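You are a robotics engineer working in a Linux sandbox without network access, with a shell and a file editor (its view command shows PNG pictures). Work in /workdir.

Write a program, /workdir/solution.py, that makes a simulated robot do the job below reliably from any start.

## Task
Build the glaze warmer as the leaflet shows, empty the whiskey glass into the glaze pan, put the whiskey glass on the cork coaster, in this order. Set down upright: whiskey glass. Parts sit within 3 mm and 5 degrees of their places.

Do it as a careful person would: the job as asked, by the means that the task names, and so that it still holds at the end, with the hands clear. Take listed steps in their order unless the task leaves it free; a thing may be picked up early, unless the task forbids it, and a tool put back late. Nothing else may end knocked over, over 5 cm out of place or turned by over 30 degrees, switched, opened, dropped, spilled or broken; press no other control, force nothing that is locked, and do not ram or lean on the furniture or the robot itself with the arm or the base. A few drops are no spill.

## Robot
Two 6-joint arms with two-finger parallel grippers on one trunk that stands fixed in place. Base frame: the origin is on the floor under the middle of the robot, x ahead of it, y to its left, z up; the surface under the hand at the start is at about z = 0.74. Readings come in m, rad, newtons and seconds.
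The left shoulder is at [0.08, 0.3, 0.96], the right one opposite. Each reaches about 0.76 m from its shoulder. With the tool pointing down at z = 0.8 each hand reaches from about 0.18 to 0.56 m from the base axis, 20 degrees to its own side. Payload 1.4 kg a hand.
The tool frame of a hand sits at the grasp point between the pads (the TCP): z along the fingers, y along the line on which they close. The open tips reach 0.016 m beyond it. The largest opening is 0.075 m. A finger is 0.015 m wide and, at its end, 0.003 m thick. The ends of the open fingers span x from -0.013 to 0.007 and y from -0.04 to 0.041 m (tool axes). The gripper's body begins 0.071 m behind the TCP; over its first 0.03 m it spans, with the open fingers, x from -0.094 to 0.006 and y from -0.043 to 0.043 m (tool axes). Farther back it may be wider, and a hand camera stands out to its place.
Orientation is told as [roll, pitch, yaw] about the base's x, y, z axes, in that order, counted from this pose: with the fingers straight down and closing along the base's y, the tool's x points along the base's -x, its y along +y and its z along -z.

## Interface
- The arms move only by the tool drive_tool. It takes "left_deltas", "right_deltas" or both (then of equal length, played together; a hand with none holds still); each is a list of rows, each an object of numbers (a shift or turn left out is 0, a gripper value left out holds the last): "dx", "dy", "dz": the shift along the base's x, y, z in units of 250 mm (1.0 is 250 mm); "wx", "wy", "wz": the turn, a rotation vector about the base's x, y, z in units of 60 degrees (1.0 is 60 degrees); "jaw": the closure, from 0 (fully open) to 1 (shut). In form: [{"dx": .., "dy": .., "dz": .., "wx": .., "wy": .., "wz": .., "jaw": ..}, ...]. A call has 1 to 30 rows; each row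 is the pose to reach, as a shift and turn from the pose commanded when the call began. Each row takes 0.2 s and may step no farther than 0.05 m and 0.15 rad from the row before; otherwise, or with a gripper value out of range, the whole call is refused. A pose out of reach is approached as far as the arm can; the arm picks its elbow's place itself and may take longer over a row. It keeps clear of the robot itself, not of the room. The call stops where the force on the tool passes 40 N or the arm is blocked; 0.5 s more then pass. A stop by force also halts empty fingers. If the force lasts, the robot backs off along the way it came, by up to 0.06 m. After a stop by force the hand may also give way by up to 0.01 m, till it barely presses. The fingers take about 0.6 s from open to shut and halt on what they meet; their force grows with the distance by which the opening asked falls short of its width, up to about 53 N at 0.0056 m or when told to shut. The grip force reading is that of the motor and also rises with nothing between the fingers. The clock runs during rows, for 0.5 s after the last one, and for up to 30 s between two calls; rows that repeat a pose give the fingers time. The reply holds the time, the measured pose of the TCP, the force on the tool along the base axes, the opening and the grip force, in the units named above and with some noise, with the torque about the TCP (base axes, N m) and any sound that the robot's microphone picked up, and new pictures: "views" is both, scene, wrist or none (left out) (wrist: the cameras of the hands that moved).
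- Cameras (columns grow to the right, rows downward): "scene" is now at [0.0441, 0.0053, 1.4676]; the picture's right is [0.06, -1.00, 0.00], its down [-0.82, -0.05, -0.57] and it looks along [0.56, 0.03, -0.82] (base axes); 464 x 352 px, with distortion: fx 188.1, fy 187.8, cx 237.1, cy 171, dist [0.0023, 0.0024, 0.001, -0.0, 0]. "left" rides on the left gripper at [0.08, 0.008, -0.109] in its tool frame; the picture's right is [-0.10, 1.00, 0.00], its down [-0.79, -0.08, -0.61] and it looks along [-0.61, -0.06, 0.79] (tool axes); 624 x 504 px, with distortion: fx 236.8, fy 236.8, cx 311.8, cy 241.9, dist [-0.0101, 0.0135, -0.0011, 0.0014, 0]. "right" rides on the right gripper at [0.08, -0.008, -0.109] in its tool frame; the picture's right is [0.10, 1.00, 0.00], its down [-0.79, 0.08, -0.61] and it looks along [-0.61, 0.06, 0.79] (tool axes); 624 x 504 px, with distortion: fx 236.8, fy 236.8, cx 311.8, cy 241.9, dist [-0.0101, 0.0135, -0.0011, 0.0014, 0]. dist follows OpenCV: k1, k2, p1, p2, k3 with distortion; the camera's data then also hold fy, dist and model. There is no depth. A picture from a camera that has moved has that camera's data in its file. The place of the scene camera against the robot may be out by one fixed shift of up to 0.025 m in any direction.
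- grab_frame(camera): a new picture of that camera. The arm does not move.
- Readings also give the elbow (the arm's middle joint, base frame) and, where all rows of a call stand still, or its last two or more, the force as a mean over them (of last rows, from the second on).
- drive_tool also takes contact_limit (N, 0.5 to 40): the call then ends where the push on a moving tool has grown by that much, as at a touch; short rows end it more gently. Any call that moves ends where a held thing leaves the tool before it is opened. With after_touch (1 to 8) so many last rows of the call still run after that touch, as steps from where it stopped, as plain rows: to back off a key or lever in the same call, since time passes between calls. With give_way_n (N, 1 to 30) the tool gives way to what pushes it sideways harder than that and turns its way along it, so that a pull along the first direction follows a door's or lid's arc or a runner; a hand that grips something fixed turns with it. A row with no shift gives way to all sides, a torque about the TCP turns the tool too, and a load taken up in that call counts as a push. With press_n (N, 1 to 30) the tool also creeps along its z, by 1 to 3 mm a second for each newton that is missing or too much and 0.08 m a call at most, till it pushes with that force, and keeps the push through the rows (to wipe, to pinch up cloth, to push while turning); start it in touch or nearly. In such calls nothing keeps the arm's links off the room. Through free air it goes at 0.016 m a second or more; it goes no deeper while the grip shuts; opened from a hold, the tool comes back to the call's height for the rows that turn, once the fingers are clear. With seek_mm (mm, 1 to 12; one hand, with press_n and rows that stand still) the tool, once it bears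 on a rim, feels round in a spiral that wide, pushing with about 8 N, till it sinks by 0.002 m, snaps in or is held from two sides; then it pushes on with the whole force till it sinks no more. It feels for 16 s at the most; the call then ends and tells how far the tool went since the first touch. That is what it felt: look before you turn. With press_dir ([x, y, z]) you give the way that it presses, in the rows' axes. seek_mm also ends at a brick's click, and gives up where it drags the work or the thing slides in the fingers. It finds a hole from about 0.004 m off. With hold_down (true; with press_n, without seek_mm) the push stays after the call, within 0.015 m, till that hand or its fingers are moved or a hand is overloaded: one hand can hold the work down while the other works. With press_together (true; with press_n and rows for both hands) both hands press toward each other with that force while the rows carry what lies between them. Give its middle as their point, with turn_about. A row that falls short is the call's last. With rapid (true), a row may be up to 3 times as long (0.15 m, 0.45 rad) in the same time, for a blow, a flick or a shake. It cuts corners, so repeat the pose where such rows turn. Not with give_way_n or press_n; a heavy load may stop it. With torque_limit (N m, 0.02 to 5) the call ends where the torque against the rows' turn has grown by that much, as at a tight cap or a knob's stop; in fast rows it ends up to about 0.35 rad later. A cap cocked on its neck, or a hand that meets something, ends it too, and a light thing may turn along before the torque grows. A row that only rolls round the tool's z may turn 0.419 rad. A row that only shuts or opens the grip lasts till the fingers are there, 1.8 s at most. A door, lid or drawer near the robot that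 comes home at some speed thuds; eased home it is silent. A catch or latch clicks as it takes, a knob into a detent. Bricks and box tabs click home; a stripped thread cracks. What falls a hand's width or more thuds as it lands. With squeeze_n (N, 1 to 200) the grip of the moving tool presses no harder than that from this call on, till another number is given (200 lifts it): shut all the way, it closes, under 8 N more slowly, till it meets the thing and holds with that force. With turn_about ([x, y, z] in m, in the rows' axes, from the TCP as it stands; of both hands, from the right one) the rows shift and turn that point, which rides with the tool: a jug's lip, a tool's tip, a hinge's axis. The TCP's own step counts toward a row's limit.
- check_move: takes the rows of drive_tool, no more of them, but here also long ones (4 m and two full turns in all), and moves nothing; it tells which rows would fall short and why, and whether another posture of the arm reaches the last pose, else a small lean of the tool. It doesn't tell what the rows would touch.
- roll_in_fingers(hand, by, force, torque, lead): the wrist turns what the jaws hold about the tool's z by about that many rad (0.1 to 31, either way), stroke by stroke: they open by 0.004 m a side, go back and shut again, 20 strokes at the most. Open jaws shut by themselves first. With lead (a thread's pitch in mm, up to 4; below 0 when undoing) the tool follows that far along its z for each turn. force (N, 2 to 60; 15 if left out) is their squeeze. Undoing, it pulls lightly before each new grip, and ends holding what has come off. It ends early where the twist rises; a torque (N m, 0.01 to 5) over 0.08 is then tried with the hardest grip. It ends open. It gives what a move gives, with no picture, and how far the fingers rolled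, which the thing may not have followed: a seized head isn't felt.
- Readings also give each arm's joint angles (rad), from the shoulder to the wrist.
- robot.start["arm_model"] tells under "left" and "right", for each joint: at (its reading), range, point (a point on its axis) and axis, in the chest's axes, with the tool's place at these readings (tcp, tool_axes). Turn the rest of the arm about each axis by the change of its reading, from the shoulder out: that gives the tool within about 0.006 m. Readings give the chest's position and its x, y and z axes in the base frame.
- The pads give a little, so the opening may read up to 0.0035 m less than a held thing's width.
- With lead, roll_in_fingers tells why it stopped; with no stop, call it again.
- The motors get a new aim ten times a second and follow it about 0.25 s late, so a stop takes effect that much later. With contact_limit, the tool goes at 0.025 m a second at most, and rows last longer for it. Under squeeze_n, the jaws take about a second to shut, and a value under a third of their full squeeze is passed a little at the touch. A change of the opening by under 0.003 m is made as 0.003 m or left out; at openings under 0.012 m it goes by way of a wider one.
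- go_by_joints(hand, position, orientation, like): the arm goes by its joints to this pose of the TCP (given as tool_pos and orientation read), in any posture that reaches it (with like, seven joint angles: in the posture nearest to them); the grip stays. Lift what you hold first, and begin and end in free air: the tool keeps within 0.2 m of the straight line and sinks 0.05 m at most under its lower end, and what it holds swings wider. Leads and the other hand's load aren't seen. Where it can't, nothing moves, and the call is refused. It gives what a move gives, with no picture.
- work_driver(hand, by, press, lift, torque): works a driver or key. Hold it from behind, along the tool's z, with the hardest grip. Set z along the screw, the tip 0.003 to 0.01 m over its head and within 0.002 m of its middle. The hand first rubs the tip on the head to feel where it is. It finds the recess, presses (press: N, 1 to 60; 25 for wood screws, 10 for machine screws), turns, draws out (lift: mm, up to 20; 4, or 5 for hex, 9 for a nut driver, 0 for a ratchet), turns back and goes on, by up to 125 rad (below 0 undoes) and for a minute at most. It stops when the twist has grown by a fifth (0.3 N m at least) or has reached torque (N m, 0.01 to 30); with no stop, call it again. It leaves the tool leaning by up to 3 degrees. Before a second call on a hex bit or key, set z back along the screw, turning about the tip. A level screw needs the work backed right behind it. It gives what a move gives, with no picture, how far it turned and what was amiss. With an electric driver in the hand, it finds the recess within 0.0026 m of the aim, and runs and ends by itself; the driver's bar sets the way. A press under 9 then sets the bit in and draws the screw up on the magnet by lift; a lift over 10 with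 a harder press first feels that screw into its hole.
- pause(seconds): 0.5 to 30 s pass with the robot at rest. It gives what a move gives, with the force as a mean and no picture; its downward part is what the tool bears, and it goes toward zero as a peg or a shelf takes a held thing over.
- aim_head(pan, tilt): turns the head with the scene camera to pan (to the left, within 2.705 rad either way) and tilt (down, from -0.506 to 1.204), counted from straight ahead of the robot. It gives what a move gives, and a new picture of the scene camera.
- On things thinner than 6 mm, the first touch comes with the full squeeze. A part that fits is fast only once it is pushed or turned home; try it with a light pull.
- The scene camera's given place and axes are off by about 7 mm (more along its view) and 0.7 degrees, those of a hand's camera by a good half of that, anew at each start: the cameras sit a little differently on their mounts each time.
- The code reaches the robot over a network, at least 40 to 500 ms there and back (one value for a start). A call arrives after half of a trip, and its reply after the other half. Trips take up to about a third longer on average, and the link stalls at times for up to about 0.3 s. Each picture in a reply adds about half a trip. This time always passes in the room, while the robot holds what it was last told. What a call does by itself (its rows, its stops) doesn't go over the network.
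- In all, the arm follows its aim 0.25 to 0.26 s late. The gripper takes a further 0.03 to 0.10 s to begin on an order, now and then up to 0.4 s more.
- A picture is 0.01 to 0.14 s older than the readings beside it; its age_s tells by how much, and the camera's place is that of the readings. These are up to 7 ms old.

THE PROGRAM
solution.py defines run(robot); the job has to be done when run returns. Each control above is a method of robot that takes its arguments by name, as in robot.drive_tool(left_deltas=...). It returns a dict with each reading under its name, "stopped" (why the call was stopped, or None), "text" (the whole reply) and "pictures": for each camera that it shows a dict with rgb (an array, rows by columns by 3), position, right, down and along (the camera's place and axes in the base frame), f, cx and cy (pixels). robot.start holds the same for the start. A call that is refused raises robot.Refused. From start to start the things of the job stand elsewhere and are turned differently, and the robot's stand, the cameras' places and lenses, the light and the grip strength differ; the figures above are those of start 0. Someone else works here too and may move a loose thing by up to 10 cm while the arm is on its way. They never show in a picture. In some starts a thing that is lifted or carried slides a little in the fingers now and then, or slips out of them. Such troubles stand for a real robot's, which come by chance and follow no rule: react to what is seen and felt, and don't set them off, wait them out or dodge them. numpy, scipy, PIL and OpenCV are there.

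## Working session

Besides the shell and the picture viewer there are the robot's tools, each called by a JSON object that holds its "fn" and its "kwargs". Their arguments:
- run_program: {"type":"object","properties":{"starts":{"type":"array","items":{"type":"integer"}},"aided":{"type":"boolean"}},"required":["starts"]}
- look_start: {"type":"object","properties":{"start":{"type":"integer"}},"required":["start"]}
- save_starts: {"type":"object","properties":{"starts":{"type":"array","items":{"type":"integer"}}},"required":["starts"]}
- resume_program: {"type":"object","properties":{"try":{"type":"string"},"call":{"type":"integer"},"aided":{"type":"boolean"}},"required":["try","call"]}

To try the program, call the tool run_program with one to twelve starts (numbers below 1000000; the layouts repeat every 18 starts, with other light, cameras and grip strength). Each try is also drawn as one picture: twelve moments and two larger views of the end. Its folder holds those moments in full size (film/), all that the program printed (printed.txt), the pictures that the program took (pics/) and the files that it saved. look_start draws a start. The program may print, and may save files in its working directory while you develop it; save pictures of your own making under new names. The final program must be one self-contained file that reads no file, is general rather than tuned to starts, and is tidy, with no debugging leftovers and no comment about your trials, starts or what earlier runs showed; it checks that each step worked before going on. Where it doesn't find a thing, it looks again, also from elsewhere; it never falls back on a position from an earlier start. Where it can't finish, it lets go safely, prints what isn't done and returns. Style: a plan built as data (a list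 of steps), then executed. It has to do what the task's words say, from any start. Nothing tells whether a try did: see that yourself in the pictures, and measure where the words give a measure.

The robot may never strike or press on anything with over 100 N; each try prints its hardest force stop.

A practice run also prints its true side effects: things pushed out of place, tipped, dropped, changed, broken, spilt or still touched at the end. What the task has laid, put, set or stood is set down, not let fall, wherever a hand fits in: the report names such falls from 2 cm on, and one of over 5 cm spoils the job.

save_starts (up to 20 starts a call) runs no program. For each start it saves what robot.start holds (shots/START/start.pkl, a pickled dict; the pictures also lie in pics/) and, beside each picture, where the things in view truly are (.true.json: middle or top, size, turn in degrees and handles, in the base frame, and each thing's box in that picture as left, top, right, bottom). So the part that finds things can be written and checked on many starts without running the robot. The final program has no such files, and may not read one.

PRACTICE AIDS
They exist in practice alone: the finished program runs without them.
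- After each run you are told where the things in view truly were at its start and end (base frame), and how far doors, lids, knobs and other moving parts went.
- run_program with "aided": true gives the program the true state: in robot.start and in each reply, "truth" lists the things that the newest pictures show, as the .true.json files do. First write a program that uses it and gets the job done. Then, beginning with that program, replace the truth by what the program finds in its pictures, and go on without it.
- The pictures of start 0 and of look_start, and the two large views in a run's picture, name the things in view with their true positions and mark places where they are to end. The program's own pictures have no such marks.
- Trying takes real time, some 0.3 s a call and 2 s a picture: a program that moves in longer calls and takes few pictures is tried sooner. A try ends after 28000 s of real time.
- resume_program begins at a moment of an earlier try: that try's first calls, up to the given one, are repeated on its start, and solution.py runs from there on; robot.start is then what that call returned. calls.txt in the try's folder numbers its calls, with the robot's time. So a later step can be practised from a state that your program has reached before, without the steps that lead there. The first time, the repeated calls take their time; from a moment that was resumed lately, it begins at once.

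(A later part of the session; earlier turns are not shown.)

```bash
cd /workdir && cat src/50_arm.py src/60_bench.py
```

```text
# ------------------------------------------------------------------------------------------- arms

ROW_KEYS = ("dx", "dy", "dz", "wx", "wy", "wz")
ROW_UNITS = np.repeat([0.25, np.pi / 3], 3)
BRISK, STEADY, GENTLE = 0.04, 0.022, 0.008


class Trouble(Exception):
    """A step did not work out."""


def effort(twists):
    return np.maximum(norm(twists[..., :3]), 0.33 * norm(twists[..., 3:]))


def shortfall(value, wanted):
    return np.clip(1 - value / wanted, 0, None) ** 2


def paced(path, pace):
    """Poses along a path, at most a pace apart and closer at its ends."""
    steps = twist_between(path[:-1], path[1:])
    covered = np.r_[0, np.cumsum(effort(steps) + 1e-9)]
    count = int(covered[-1] / pace) + (3 if covered[-1] > pace else 1)
    speed = np.minimum(1, (1 + np.minimum(np.arange(count), np.arange(count)[::-1])) / 3)
    index = np.interp(np.cumsum(speed) / speed.sum() * covered[-1], covered, np.arange(len(path)))
    whole = np.minimum(index.astype(int), len(steps) - 1)
    return nudged(path[whole], steps[whole] * (index - whole)[:, None])


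class Arm:
    """One arm with its camera. All poses given to it are true ones, not readings."""

    def __init__(self, robot, name):
        self.robot, self.name, self.side = robot, name, 1 if name == "left" else -1
        self.chain = Chain(robot.start["arm_model"][name], np.array(robot.start["chest position"]))
        self.calibration = Calibration(self.chain)
        self.load, self.load_in_tool = None, None
        self.read(robot.start)
        self.lens = Shot(robot.start["pictures"][name])
        self.lens.pose = inverse(self.reading) @ self.lens.pose
        fingers = Thing("fingers", fingers_shape(self.side, self.opening), pose())
        fit_edges(self.lens, [self.lens], [fingers], (), spread(0.0035, 0.0035))
        self.lens.cover_gripper(pose(), self.side, self.opening)

    def read(self, reply):
        R = Rotation.from_euler("xyz", reply[self.name + "_orientation"]).as_matrix() @ FINGERS_DOWN
        self.reading = pose(reply[self.name + "_tool_pos"], R)
        self.angles = self.chain.solve(self.reading)
        self.opening = reply[self.name + "_opening"]
        self.force = np.array(reply[self.name + "_contact_force"])

    @property
    def tool(self):
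        return self.calibration.tool(self.angles)

    def send(self, twists, opening=None, **options):
        rows = [dict(zip(ROW_KEYS, map(float, twist / ROW_UNITS))) for twist in twists]
        if opening is not None:
            rows = [dict(row, jaw=float(np.clip(1 - opening / WIDEST, 0, 1))) for row in rows]
        before = self.reading
        reply = self.robot.drive_tool(**{self.name + "_deltas": rows}, **options)
        self.read(reply)
        self.calibration.age(effort(twist_between(before, self.reading)))
        self.place_load()
        return reply

    def place_load(self):
        if self.load:
            self.load.pose = self.tool @ self.load_in_tool

    def hold(self, thing):
        self.load, self.load_in_tool = thing, inverse(self.tool) @ thing.pose if thing else None

    def follow(self, path, pace, **options):
        """Takes the tool along a path from where it is; tells why it was stopped, if it was."""
        aims = self.chain.forward(self.calibration.angles_for(np.array(path)))
        aims, start = paced(np.array([self.reading, *aims]), pace), self.reading
        for first in range(0, len(aims), 24):
            part = aims[first:first + 24]
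            stopped = self.send(twist_between(start, part), **options)["stopped"]
            if stopped:
                return stopped
            start = part[-1]
        return None

    def settle(self, target, tolerance=0.001, tries=4):
        """Makes up for friction until the readings agree with the target."""
        for _ in range(tries):
            error = twist_between(self.tool, target)
            if norm(error[:3]) + 0.05 * norm(error[3:]) < tolerance or self.follow([target], GENTLE):
                break

    def set_fingers(self, opening, **options):
        self.send(np.zeros((2, 6)), opening, **options)

    def shoot(self):
        shot = Shot(self.send(np.zeros((1, 6)), views="wrist")["pictures"][self.name])
        shot.pose = self.tool @ self.lens.pose
        shot.cover_gripper(self.tool, self.side, self.opening)
        return shot

    def calibrate(self, shot, landmarks, scenery):
        """Corrects the shot's pose, and the arm's calibration with it, from things at known places."""
        rates = self.calibration.rates(self.angles, self.lens.pose)
        fit = fit_edges(shot, [shot], landmarks, scenery, rates @ self.calibration.covariance @ rates.T)
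        shot.sure = fit.holds(0.62)
        if shot.sure:
            self.calibration.learn(rates, fit)
        shot.pose = self.tool @ self.lens.pose
        self.place_load()

    def slack(self, tools):
        return self.chain.slack(self.calibration.angles_for(tools))

    def gaps(self, tools, opening, obstacles, gripped=None, load_in_tool=None):
        """For each tool pose: how far each obstacle is from the arm, and from the fingers with their load."""
        fingers, body = hand_balls(opening)
        if load_in_tool is not None:
            skin = carry(load_in_tool, gripped.shape.skin())
            fingers = np.vstack([fingers, np.c_[skin, np.zeros(len(skin))]])
        joints = self.chain.joints(self.chain.solve(tools))
        links = np.einsum("lj,...jk->...lk", [[0, 0, 1, 0], [0, 0.25, 0.75, 0], [0, 0.5, 0.5, 0]], joints)
        points = np.concatenate([links, carry(tools, np.vstack([body, fingers])[:, :3])], -2)
        radii = np.r_[[0.045] * 3, body[:, 3], fingers[:, 3]]
        gaps = []
        for thing in obstacles:
            body_gaps, finger_gaps = np.split(thing.distance(points) - radii, [-len(fingers)], axis=-1)
            gaps.append([body_gaps.min(-1) + (thing is gripped and load_in_tool is not None),
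                         finger_gaps.min(-1) + (thing is gripped)])
        return np.moveaxis(gaps, -1, 0)

    def swing(self, a, b):
        """Poses from a to b that swing about the shoulder and keep an upright load upright."""
        ends = np.array([a, b])
        out = origin(ends) - self.chain.shoulder
        bearing = np.arctan2(out[:, 1], out[:, 0])
        heading = bearing + wrap(np.arctan2(-ends[:, 0, 1], ends[:, 1, 1]) - bearing)
        rest = turn(times(heading, -UP)) @ axes(ends)
        share = np.linspace(0, 1, 2 + int(effort(twist_between(a, b)) / 0.012))
        bearing, heading, radius, z = (np.interp(share, [0, 1], v)
                                       for v in (bearing, heading, norm(out[:, :2]), out[:, 2]))
        R = turn(times(heading, UP)) @ turn(times(share, turn_vector(rest[1] @ rest[0].T))) @ rest[0]
        return pose(self.chain.shoulder + np.c_[radius * np.cos(bearing), radius * np.sin(bearing), z], R)

    def route(self, start, end, obstacles, opening):
        """The shortest path that keeps well clear of the obstacles, or None."""
        def moved(T, z, pull):
            inward = unit((self.chain.shoulder - origin(T)) * [1, 1, 0])
            return shifted(T, UP * (z - T[2, 3]) + pull * inward)

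        def cost(path):
            gaps, slack = self.gaps(path, opening, obstacles, self.load, self.load_in_tool), self.slack(path)
            least = np.minimum(0.005, np.minimum(gaps[0], gaps[-1]) - 0.001)
            if (gaps < least).any() or slack.min() < min(0.04, slack[0] - 0.02, slack[-1] - 0.02):
                return np.inf
            crowding = 1 + 60 * shortfall(gaps, 0.035).sum((1, 2)) + 20 * shortfall(slack, 0.15)
            return effort(twist_between(path[:-1], path[1:])) @ crowding[1:]

        top = max(start[2, 3], end[2, 3])
        plain = [[]] + [[moved(start, top + rise, pull), moved(end, top + rise, pull)]
                        for rise in (0, 0.03, 0.06, 0.10) for pull in (0, 0.06)]
        rng = np.random.default_rng(0)
        roundabout = [[moved(T, top + rng.uniform(-0.03, 0.16), rng.uniform(-0.1, 0.15)) for T in (start, end)]
                      for _ in range(60)]
        for choices in (plain, roundabout):
            paths = [np.concatenate([self.swing(a, b) for a, b in zip([start, *via], [*via, end])]) for via in choices]
            costs = [cost(path) for path in paths]
            if min(costs) < np.inf:
                return paths[np.argmin(costs)]
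        return None


# ------------------------------------------------------------------------------------------ bench

BOARD_HALF = np.array([0.170, 0.280])
SHAPES = {"board": board_shape, "rack": rack_shape, "base": base_shape, "plate": plate_shape,
          "near frame": frame_shape, "far frame": frame_shape, "can": can_shape, "pan": pan_shape,
          "glass": glass_shape, "coaster": coaster_shape}

# Where the board holds the kit, from the middle of its top.
KIT = {"board": pose(), "base": pose((0.060, 0, 0)), "plate": pose((0.070, -0.185, 0.016)),
       "rack": upright((-0.110, -0.180, 0), np.pi / 2),
       "near frame": upright((-0.134, -0.180, 0.014), np.pi / 2),
       "far frame": upright((-0.086, -0.180, 0.014), np.pi / 2)}


# Radius of the foot of each round thing.
FEET = {"pan": 0.051, "can": 0.027, "glass": 0.024, "coaster": 0.042}


class Bench:
    """The things in front of the robot, as far as they have been found."""

    def __init__(self):
        self.things = {name: Thing(name, shape()) for name, shape in SHAPES.items()}
        self.table = Thing("table", block_shape((0.15, -1, 0.7), (1.2, 1, TABLE_Z)), pose())
        self.trunk = Thing("trunk", trunk_shape(), pose())
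        self.leaflet = Thing("leaflet", block_shape((0.185, -0.26, -0.012), (0.42, 0.26, 0.26)))
        self.unseen = Thing("unseen", block_shape((-0.26, -0.38, 0), (0.2, 0.46, 0.12)))

    def __getitem__(self, name):
        return self.things[name]

    @property
    def scenery(self):
        return [thing for thing in self.things.values() if thing.pose is not None]

    @property
    def obstacles(self):
        lost = len(self.scenery) < len(self.things)
        return self.scenery + [self.table, self.trunk, self.leaflet] + [self.unseen] * lost

    def lay_kit(self, board):
        self.leaflet.pose = self.unseen.pose = board
        for name, place in KIT.items():
            self[name].pose = board @ place

    def find_kit(self, shot):
        """Looks for the board and its base in a picture of the scene camera."""
        kit = Thing("kit", board_shape())
        kit.shape.edges = np.vstack([kit.shape.edges, carry_edges(KIT["base"], self["base"].shape.edges)])
        places = grid(np.array([0.45, 0, BOARD_Z]), 0.2, 0.3, 0.006)
        stated, found = shot.pose, []
        for board in likely_poses([shot], kit, spun(pose(places), [-6, -3, 0, 3, 6]), 3, blur=1.0):
            kit.pose, shot.pose = board, stated
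            fit = fit_edges(shot, [shot], [kit], (), spread(0.015, 0.8 * DEG))
            seen = stated @ inverse(shot.pose) @ board
            found.append((fit, upright(np.r_[origin(seen)[:2], BOARD_Z], yaw_of(seen))))
        fit, board = max(found, key=lambda f: f[0].matched)
        self.lay_kit(board)
        return fit.holds(0.35, 60)

    def resting_poses(self, places, foot):
        """How a round foot may rest at places on the board's plane: on it, on the table, or on both."""
        local = carry(inverse(self["board"].pose), places) * [1, 1, 0]
        beyond = np.abs(local[:, :2]) - BOARD_HALF
        out, beyond = np.eye(3)[beyond.argmax(1)] * np.sign(local), beyond.max(1)
        overhang = np.clip(beyond, 0, foot)
        slope = np.arcsin((BOARD_Z - TABLE_Z) / (foot + overhang))
        leaning = pose(local - times(slope * overhang, UP), turn(times(slope, np.cross(UP, out))))
        return self["board"].pose @ np.concatenate([pose(local[beyond < 0.012]),
                                                    pose(local[beyond > foot - 0.006] + UP * (TABLE_Z - BOARD_Z)),
                                                    leaning[(beyond > -0.015) & (beyond < foot)]])

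    def refit(self, thing, shots, shift=0.004, rise=0.001, tilt=0.5 * DEG, spin=2 * DEG):
        """Fits a thing near where it is thought to be."""
        prior = spread([shift, shift, rise], [tilt, tilt, spin], axes(thing.pose))
        return fit_edges(thing, shots, [thing], self.scenery, prior)

    def search(self, thing, shots, places):
        """Looks for a round-footed thing at all of the places; tells whether it was found."""
        probe = Thing(thing.name, bowl_shape() if thing.name == "pan" else thing.shape)
        thing.pose, found = None, []
        for probe.pose in likely_poses(shots, probe, self.resting_poses(places, FEET[thing.name]), 3):
            tilt = 2 * DEG if tilt_of(probe.pose) > 0.01 else 0.3 * DEG
            found.append((self.refit(probe, shots, tilt=tilt, spin=0), probe.pose))
        fit, where = max(found, key=lambda f: f[0].share * f[0].matched)
        if thing.name == "pan":
            where = likely_poses(shots, thing, spun(where, range(0, 360, 3)), 1)[0]
        thing.pose = where
        fit = self.refit(thing, shots, 0.002, tilt=0.2 * DEG)
        if not fit.holds():
            thing.pose = None
        return fit.holds()
```

```bash
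cd /workdir && cat src/70_looking.py src/75_grips.py src/80_handling.py dev/x2.py dev/rec.py
```

```text
# ---------------------------------------------------------------------------------------- looking

class Lookout:
    """Moves the arms through free air and finds things with their cameras."""

    def __init__(self, robot):
        self.robot = robot
        self.bench = Bench()
        self.arms = [Arm(robot, "right"), Arm(robot, "left")]

    def travel(self, arm, target, pace=BRISK):
        path = arm.route(arm.tool, target, self.bench.obstacles, arm.opening)
        if path is None:
            raise Trouble(f"the {arm.name} hand has no clear way")
        stopped = arm.follow(path[1:], pace)
        if stopped:
            raise Trouble(f"the {arm.name} hand was stopped on its way: {stopped}")

    def park(self, arm):
        aside = pose((0.27, arm.side * 0.54, 0.97), tool_axes(arm.side * 40 * DEG, 20 * DEG))
        if norm(origin(aside) - origin(arm.tool)) > 0.05:
            self.travel(arm, aside)

    def call_up(self, arm):
        """Gets the other arm out of this one's way."""
        self.park(self.arms[arm is self.arms[0]])

    def look(self, arm, landmarks=("board", "rack", "base")):
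        shot = arm.shoot()
        arm.calibrate(shot, [self.bench[name] for name in landmarks], self.bench.scenery)
        return shot

    def sight(self, arm, tools, points, subject=None):
        """How well the camera would see each point from each tool pose (0 to 1)."""
        pixels = arm.lens.project(carry(inverse(tools), points))
        eyes = np.repeat(origin(tools @ arm.lens.pose), len(points), axis=0)
        points, seen = np.tile(points, (len(tools), 1)), arm.lens.shows(pixels).ravel()
        for thing in self.bench.scenery:
            if thing is not subject and thing.name not in ("board", "base", "rack"):
                back = inverse(thing.pose)
                seen &= ~thing.shape.hides(carry(back, points), carry(back, eyes), 0)
        steepness = np.clip(unit(eyes - points)[:, 2] / 0.6, 0, 1)
        return (seen * steepness * np.clip(0.28 / norm(eyes - points), 0, 1)).reshape(len(tools), -1)

    def view(self, arm, points, worth=1.0, earlier=(), subject=None):
        """Goes where the points and the base show best, away from earlier shots, and looks."""
        heading, lean, slant, distance, x, y = combinations(
            np.arange(-90, 91, 22.5) * DEG, np.array([0, 15, 30]) * DEG, [18 * DEG], (0.22, 0.28, 0.34),
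            (-0.06, 0, 0.06), (-0.06, 0, 0.06))
        middle = np.average(points, 0, np.ones(len(points)) * worth + 1e-6) + np.c_[x, y, 0 * x]
        R = tool_axes(heading, lean)
        line_of_sight = np.einsum("nij,nj->ni", R, np.c_[-np.sin(slant), 0 * slant, np.cos(slant)])
        tools = pose(middle - times(distance, line_of_sight) - R @ origin(arm.lens.pose), R)
        tools = tools[arm.slack(tools) > 0.12]
        tools = tools[arm.gaps(tools, arm.opening, self.bench.obstacles).min((1, 2)) > 0.02]
        if not len(tools):
            raise Trouble(f"the {arm.name} hand has no place to look from")
        sight = self.sight(arm, tools, points, subject)
        base = self.bench["base"]
        merit = np.average(sight, 1, np.ones(len(points)) * worth + 1e-6)
        merit += 0.4 * self.sight(arm, tools, carry(base.pose, base.shape.edges[::12, AT])).mean(1)
        merit -= 0.1 * effort(twist_between(arm.tool, tools))
        for shot in earlier:
            merit -= 0.3 * np.exp(-(norm(origin(tools @ arm.lens.pose) - shot.eye) / 0.1) ** 2)
        best = merit.argmax()
        self.call_up(arm)
        self.travel(arm, tools[best])
        return self.look(arm), sight[best]

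    def find_kit(self):
        found = self.bench.find_kit(Shot(self.robot.start["pictures"]["scene"]))
        for pan, tilt in ((0, 0.95), (0.3, 0.9), (-0.3, 0.9)):
            if not found:
                found = self.bench.find_kit(Shot(self.robot.aim_head(pan=pan, tilt=tilt)["pictures"]["scene"]))
        if not found:
            raise Trouble("the board with the kit is not in sight")

    def sweep(self, arms):
        """Pictures that between them cover the board and the table round it."""
        points = carry(self.bench["board"].pose, grid(np.array([-0.03, 0.03, 0.03]), 0.2, 0.32, 0.04))
        worth, shots = np.ones(len(points)), []
        for arm in arms:
            own_side = np.exp(arm.side * (points[:, 1] - points[:, 1].mean()) / 0.3)
            shot, sight = self.view(arm, points, worth * own_side, shots)
            shots.append(shot)
            worth *= 1 - 0.8 * sight * shot.sure
        return shots

    def survey(self):
        self.find_kit()
        right, left = self.arms
        for arm in self.arms:
            arm.follow([shifted(arm.tool, UP * 0.04)], BRISK)
        places, shots = carry(self.bench["board"].pose, grid(np.array([-0.03, 0.03, 0]), 0.24, 0.36, 0.004)), []
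        for arms in ([left, left, left, right, right], [right, left, left]):
            shots += [shot for shot in self.sweep(arms) if shot.sure]
            lost = [name for name in FEET if self.bench[name].pose is None
                    and not self.bench.search(self.bench[name], shots, places)]
            if not lost:
                return
        raise Trouble("not found: " + ", ".join(lost))


# ------------------------------------------------------------------------------------------ grips

class Grips:
    """Tool poses in a thing's own frame that hold it alike, each with a cost."""

    def __init__(self, poses, costs, opening, width, squeeze):
        self.poses, self.costs, self.opening, self.width, self.squeeze = poses, costs, opening, width, squeeze


def can_grips():
    heading, lean = combinations(np.arange(0, 360, 10) * DEG, np.arange(10, 51, 5) * DEG)
    return [Grips(pose(UP * 0.031, tool_axes(heading, lean)), 4 * (lean - 0.55) ** 2, WIDEST, 0.056, 30)]


def frame_grips():
    """By the top bar."""
    heading, lean = combinations((0, np.pi), np.arange(0, 56, 5) * DEG)
    return [Grips(pose(UP * 0.051, tool_axes(heading, lean)), (lean - 0.5) ** 2, 0.030, 0.008, 200)]


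def plate_grips():
    """Between its big hole and one edge."""
    side, way, lean = combinations(np.arange(4) * np.pi / 2, (1, -1), np.arange(0, 51, 5) * DEG)
    poses = upright(yaw=side) @ pose((0.0535, 0, 0.004), tool_axes(way * np.pi / 2, lean))
    return [Grips(poses, (lean - 0.5) ** 2, 0.060, 0.039, 200)]


def pan_grips():
    """By the handle, or by the rim."""
    heading, lean, roll = combinations((0, np.pi), np.arange(0, 61, 5) * DEG, np.arange(-30, 31, 15) * DEG)
    handle = Grips(pose((0.102, 0, 0.067), tool_axes(heading, lean, roll)),
                   (lean - 0.7) ** 2 + 2 * roll ** 2, 0.050, 0.0176, 200)
    side, way, lean = combinations(np.arange(30, 331, 10) * DEG, (1, -1), np.arange(0, 56, 5) * DEG)
    rim = Grips(upright(yaw=side) @ pose((0.060, 0, 0.062), tool_axes(way * np.pi / 2, lean)),
                1 + (lean - 0.5) ** 2, 0.030, 0.003, 200)
    return [handle, rim]


def glass_grips():
    heading, lean = combinations(np.arange(0, 360, 10) * DEG, np.arange(40, 66, 5) * DEG)
    return [Grips(pose(UP * 0.056, tool_axes(heading, lean)), 0 * lean, WIDEST, 0.051, 25)]


GRIPS = {"can": can_grips, "near frame": frame_grips, "far frame": frame_grips, "plate": plate_grips,
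         "pan": pan_grips, "glass": glass_grips}
APPROACH = 0.05


def awkwardness(arm, tools, opening, obstacles, thing, rise=APPROACH):
    """How badly each tool pose, reached from above, suits the arm: infinite where it is not possible."""
    shape = tools.shape[:-2]
    _, first, back = np.unique(np.round(tools.reshape(-1, 16), 4) + 0.0, True, True, axis=0)
    tools = tools.reshape(-1, 4, 4)[first]
    slack = np.minimum(arm.slack(tools), arm.slack(shifted(tools, UP * rise)))
    cost, fine = np.full(len(tools), np.inf), slack > 0.05
    if fine.any():
        gaps = np.minimum(*(arm.gaps(shifted(tools[fine], UP * z), opening, obstacles, thing) for z in (0, rise)))
        crowding = shortfall(slack[fine], 0.3) + shortfall(gaps, np.array([0.025, 0.01])).sum((1, 2))
        cost[fine] = np.where(gaps.min((1, 2)) > 0.001, 3 * crowding, np.inf)
    return cost[back.ravel()].reshape(shape)


class Transfer:
    """Which arm takes a thing how, and where it puts it."""

    def __init__(self, cost, arm, grips, grip, goal):
        self.cost, self.arm, self.grips, self.grip, self.goal = cost, arm, grips, grip, goal


def plan_transfer(arms, obstacles, thing, goals, surcharge=None):
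    """The least awkward way to take a thing to one of the goals, or None."""
    others, best = [other for other in obstacles if other is not thing], None
    for arm, grips in itertools.product(arms, GRIPS[thing.name]()):
        picking = grips.costs + awkwardness(arm, thing.pose @ grips.poses, grips.opening, obstacles, thing)
        poses, picking = grips.poses[picking < np.inf], picking[picking < np.inf]
        if not len(poses):
            continue
        costs = picking + awkwardness(arm, goals[:, None] @ poses, grips.opening, others, None, 0.04)
        costs += 0.1 * np.abs(yaw_of(goals @ inverse(thing.pose)))[:, None]
        if surcharge:
            costs += surcharge(arm, goals, poses)
        goal, grip = np.unravel_index(costs.argmin(), costs.shape)
        if costs.min() < (best.cost if best else np.inf):
            best = Transfer(costs.min(), arm, grips, poses[grip], goals[goal])
    return best


# --------------------------------------------------------------------------------------- handling

class Handler(Lookout):
    """Picks things up and sets them down."""

    def glide(self, arm, target, pace=GENTLE, tolerance=0.001):
        """A straight move of the tool that ends on its target."""
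        stopped = arm.follow([target], pace)
        if stopped:
            raise Trouble(f"the {arm.name} hand was stopped: {stopped}")
        arm.settle(target, tolerance)

    def take(self, thing, plan):
        arm, grips = plan.arm, plan.grips
        self.call_up(arm)
        self.travel(arm, shifted(thing.pose @ plan.grip, UP * APPROACH))
        arm.set_fingers(grips.opening)
        shot = self.look(arm)
        fit = self.bench.refit(thing, [shot], spin=2 * DEG * (thing.name not in ("can", "glass")))
        self.glide(arm, thing.pose @ plan.grip, STEADY)
        arm.set_fingers(0, squeeze_n=grips.squeeze)
        arm.hold(thing)
        arm.follow([shifted(arm.tool, UP * 0.04)], GENTLE)
        self.measure(arm)

    def measure(self, arm):
        """Looks how the load sits in the fingers."""
        shot, thing = self.look(arm), arm.load
        prior = spread([0.002, 0.001, 0.002], np.array([0.7, 2, 0.7]) * DEG, axes(arm.tool))
        fit = fit_edges(thing, [shot], [thing], self.bench.scenery, prior)
        if fit.holds():
            arm.hold(thing)
        arm.place_load()
        return fit.holds()


def seat(j, arm, goal, depth):
    thing = arm.load
    def aim(h): return shifted(goal, UP * h) @ inverse(arm.load_in_tool)
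    def off(): return twist_between(goal, thing.pose)
    j.travel(arm, aim(depth + 0.03), STEADY)
    for h in (depth + 0.010, depth + 0.003):
        j.measure(arm); say('hover', tw(off()))
        arm.follow([aim(h)], GENTLE); say('moved', tw(off()))
        for k in range(3):
            arm.follow([aim(h)], GENTLE); say(' settle', tw(off()))
    j.measure(arm); say('hover', tw(off()), arm.force)
    arm.settle(aim(h), 0.0006); say(' settle', tw(off()))
    arm.follow([aim(-0.002)], 0.003); say('down', tw(off()), arm.force)
    if off()[2] > 0.003:
        rep = arm.send(np.zeros((3, 6)), press_n=8, seek_mm=4, press_dir=[0, 0, -1]); say('seek', tw(off()), arm.force, rep['stopped'], [l for l in rep['text'].split('\n') if ':' not in l[:26]])
    j.measure(arm); say('seated', tw(off()), arm.force)
def body(robot):
    j = Handler(robot); j.survey(); b = j.bench; B = b['base'].pose
    for n, goals, depth in (('can', spun(B @ pose(UP * .007), range(0, 360, 10)), .010), ('far frame', spun(B @ pose((0, .06, .017)), (0, 180)), .009), ('near frame', spun(B @ pose((0, -.06, .017)), (0, 180)), .009), ('plate', spun(B @ pose(UP * .079), (0, 180)), .009), ('pan', spun(B @ pose(UP * .083), [135]), .009)):
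        p = plan_transfer(j.arms, b.obstacles, b[n], goals); arm = p.arm
        say('=====', n, arm.name, p.cost)
        j.take(b[n], p); say('opening', arm.opening, R_.last[arm.name + '_grasp_force'], arm.force)
        seat(j, arm, p.goal, depth)
        arm.set_fingers(p.grips.opening); arm.hold(None)
        arm.follow([shifted(arm.tool, UP * 0.05)], GENTLE)
        b.refit(b[n], [j.look(arm)]); say('left at', tw(twist_between(p.goal, b[n].pose))); truth_of(n.split()[-1]); truth_of('base')
    for a in j.arms: j.park(a)
def run(robot): dev_run(robot, body)

# ---------------- dev only
import pickle, time, traceback
np.set_printoptions(precision=4, suppress=True, linewidth=170)
LOG = []
class Rec:
    def __init__(s, robot):
        s._r = robot; s.start = robot.start; s.Refused = robot.Refused; s.n = 0; s.last = robot.start
        LOG.append(('start', {}, robot.start))
    def __getattr__(s, name):
        f = getattr(s._r, name)
        def call(**kw):
            rep = f(**kw); s.n += 1
            if 'time_s' in rep: s.last = rep
            LOG.append((name, kw, rep))
            if rep.get('stopped'): print('   [%d] STOPPED %s' % (s.n, rep['stopped']))
            if 'out of reach' in rep.get('text', ''): print('   [%d] OUT OF REACH' % s.n)
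            return rep
        return call
def dev_run(robot, body):
    global R_
    R_ = Rec(robot); t = time.process_time()
    try: body(R_)
    except Exception: print(traceback.format_exc())
    print('calls', R_.n, 'sim time', R_.last['time_s'], 'cpu', round(time.process_time() - t, 1))
    pickle.dump((LOG, NOTES), open('log.pkl', 'wb'))
NOTES = []
DBG = open('dbg.txt', 'w')
def say(*a): print('[%d]' % R_.n, *a, file=DBG, flush=True)
def tw(t): return '(%s mm, %s deg)' % (' '.join('%.1f' % v for v in t[:3] * 1e3), ' '.join('%.1f' % v for v in t[3:] / DEG))
_fit, _shoot = fit_edges, Arm.shoot
def shoot_(self):
    shot = _shoot(self); shot.call = R_.n; return shot
Arm.shoot = shoot_
def fit_edges(mover, shots, things, scenery, prior):
    f = _fit(mover, shots, things, scenery, prior)
    if len(shots) == 1 and hasattr(shots[0], 'call'):
        say('  fit', getattr(mover, 'name', 'camera'), 'share %.2f of %.0f' % (f.share, f.in_view), tw(f.twist), 'sd', tw(np.sqrt(np.diag(f.covariance))))
        NOTES.append((shots[0].call, getattr(mover, 'name', 'camera'), shots[0].pose, np.packbits(shots[0].covered), {t.name: t.pose for t in [*scenery, *things]}, [t.name for t in things]))
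    return f
def truth_of(name):
    for o in R_.last.get('truth', []):
        if name in o['name']: say('   truth', o['name'], o['centre'], o['yaw'], o['tilt'], o['foot_top_z'])
```

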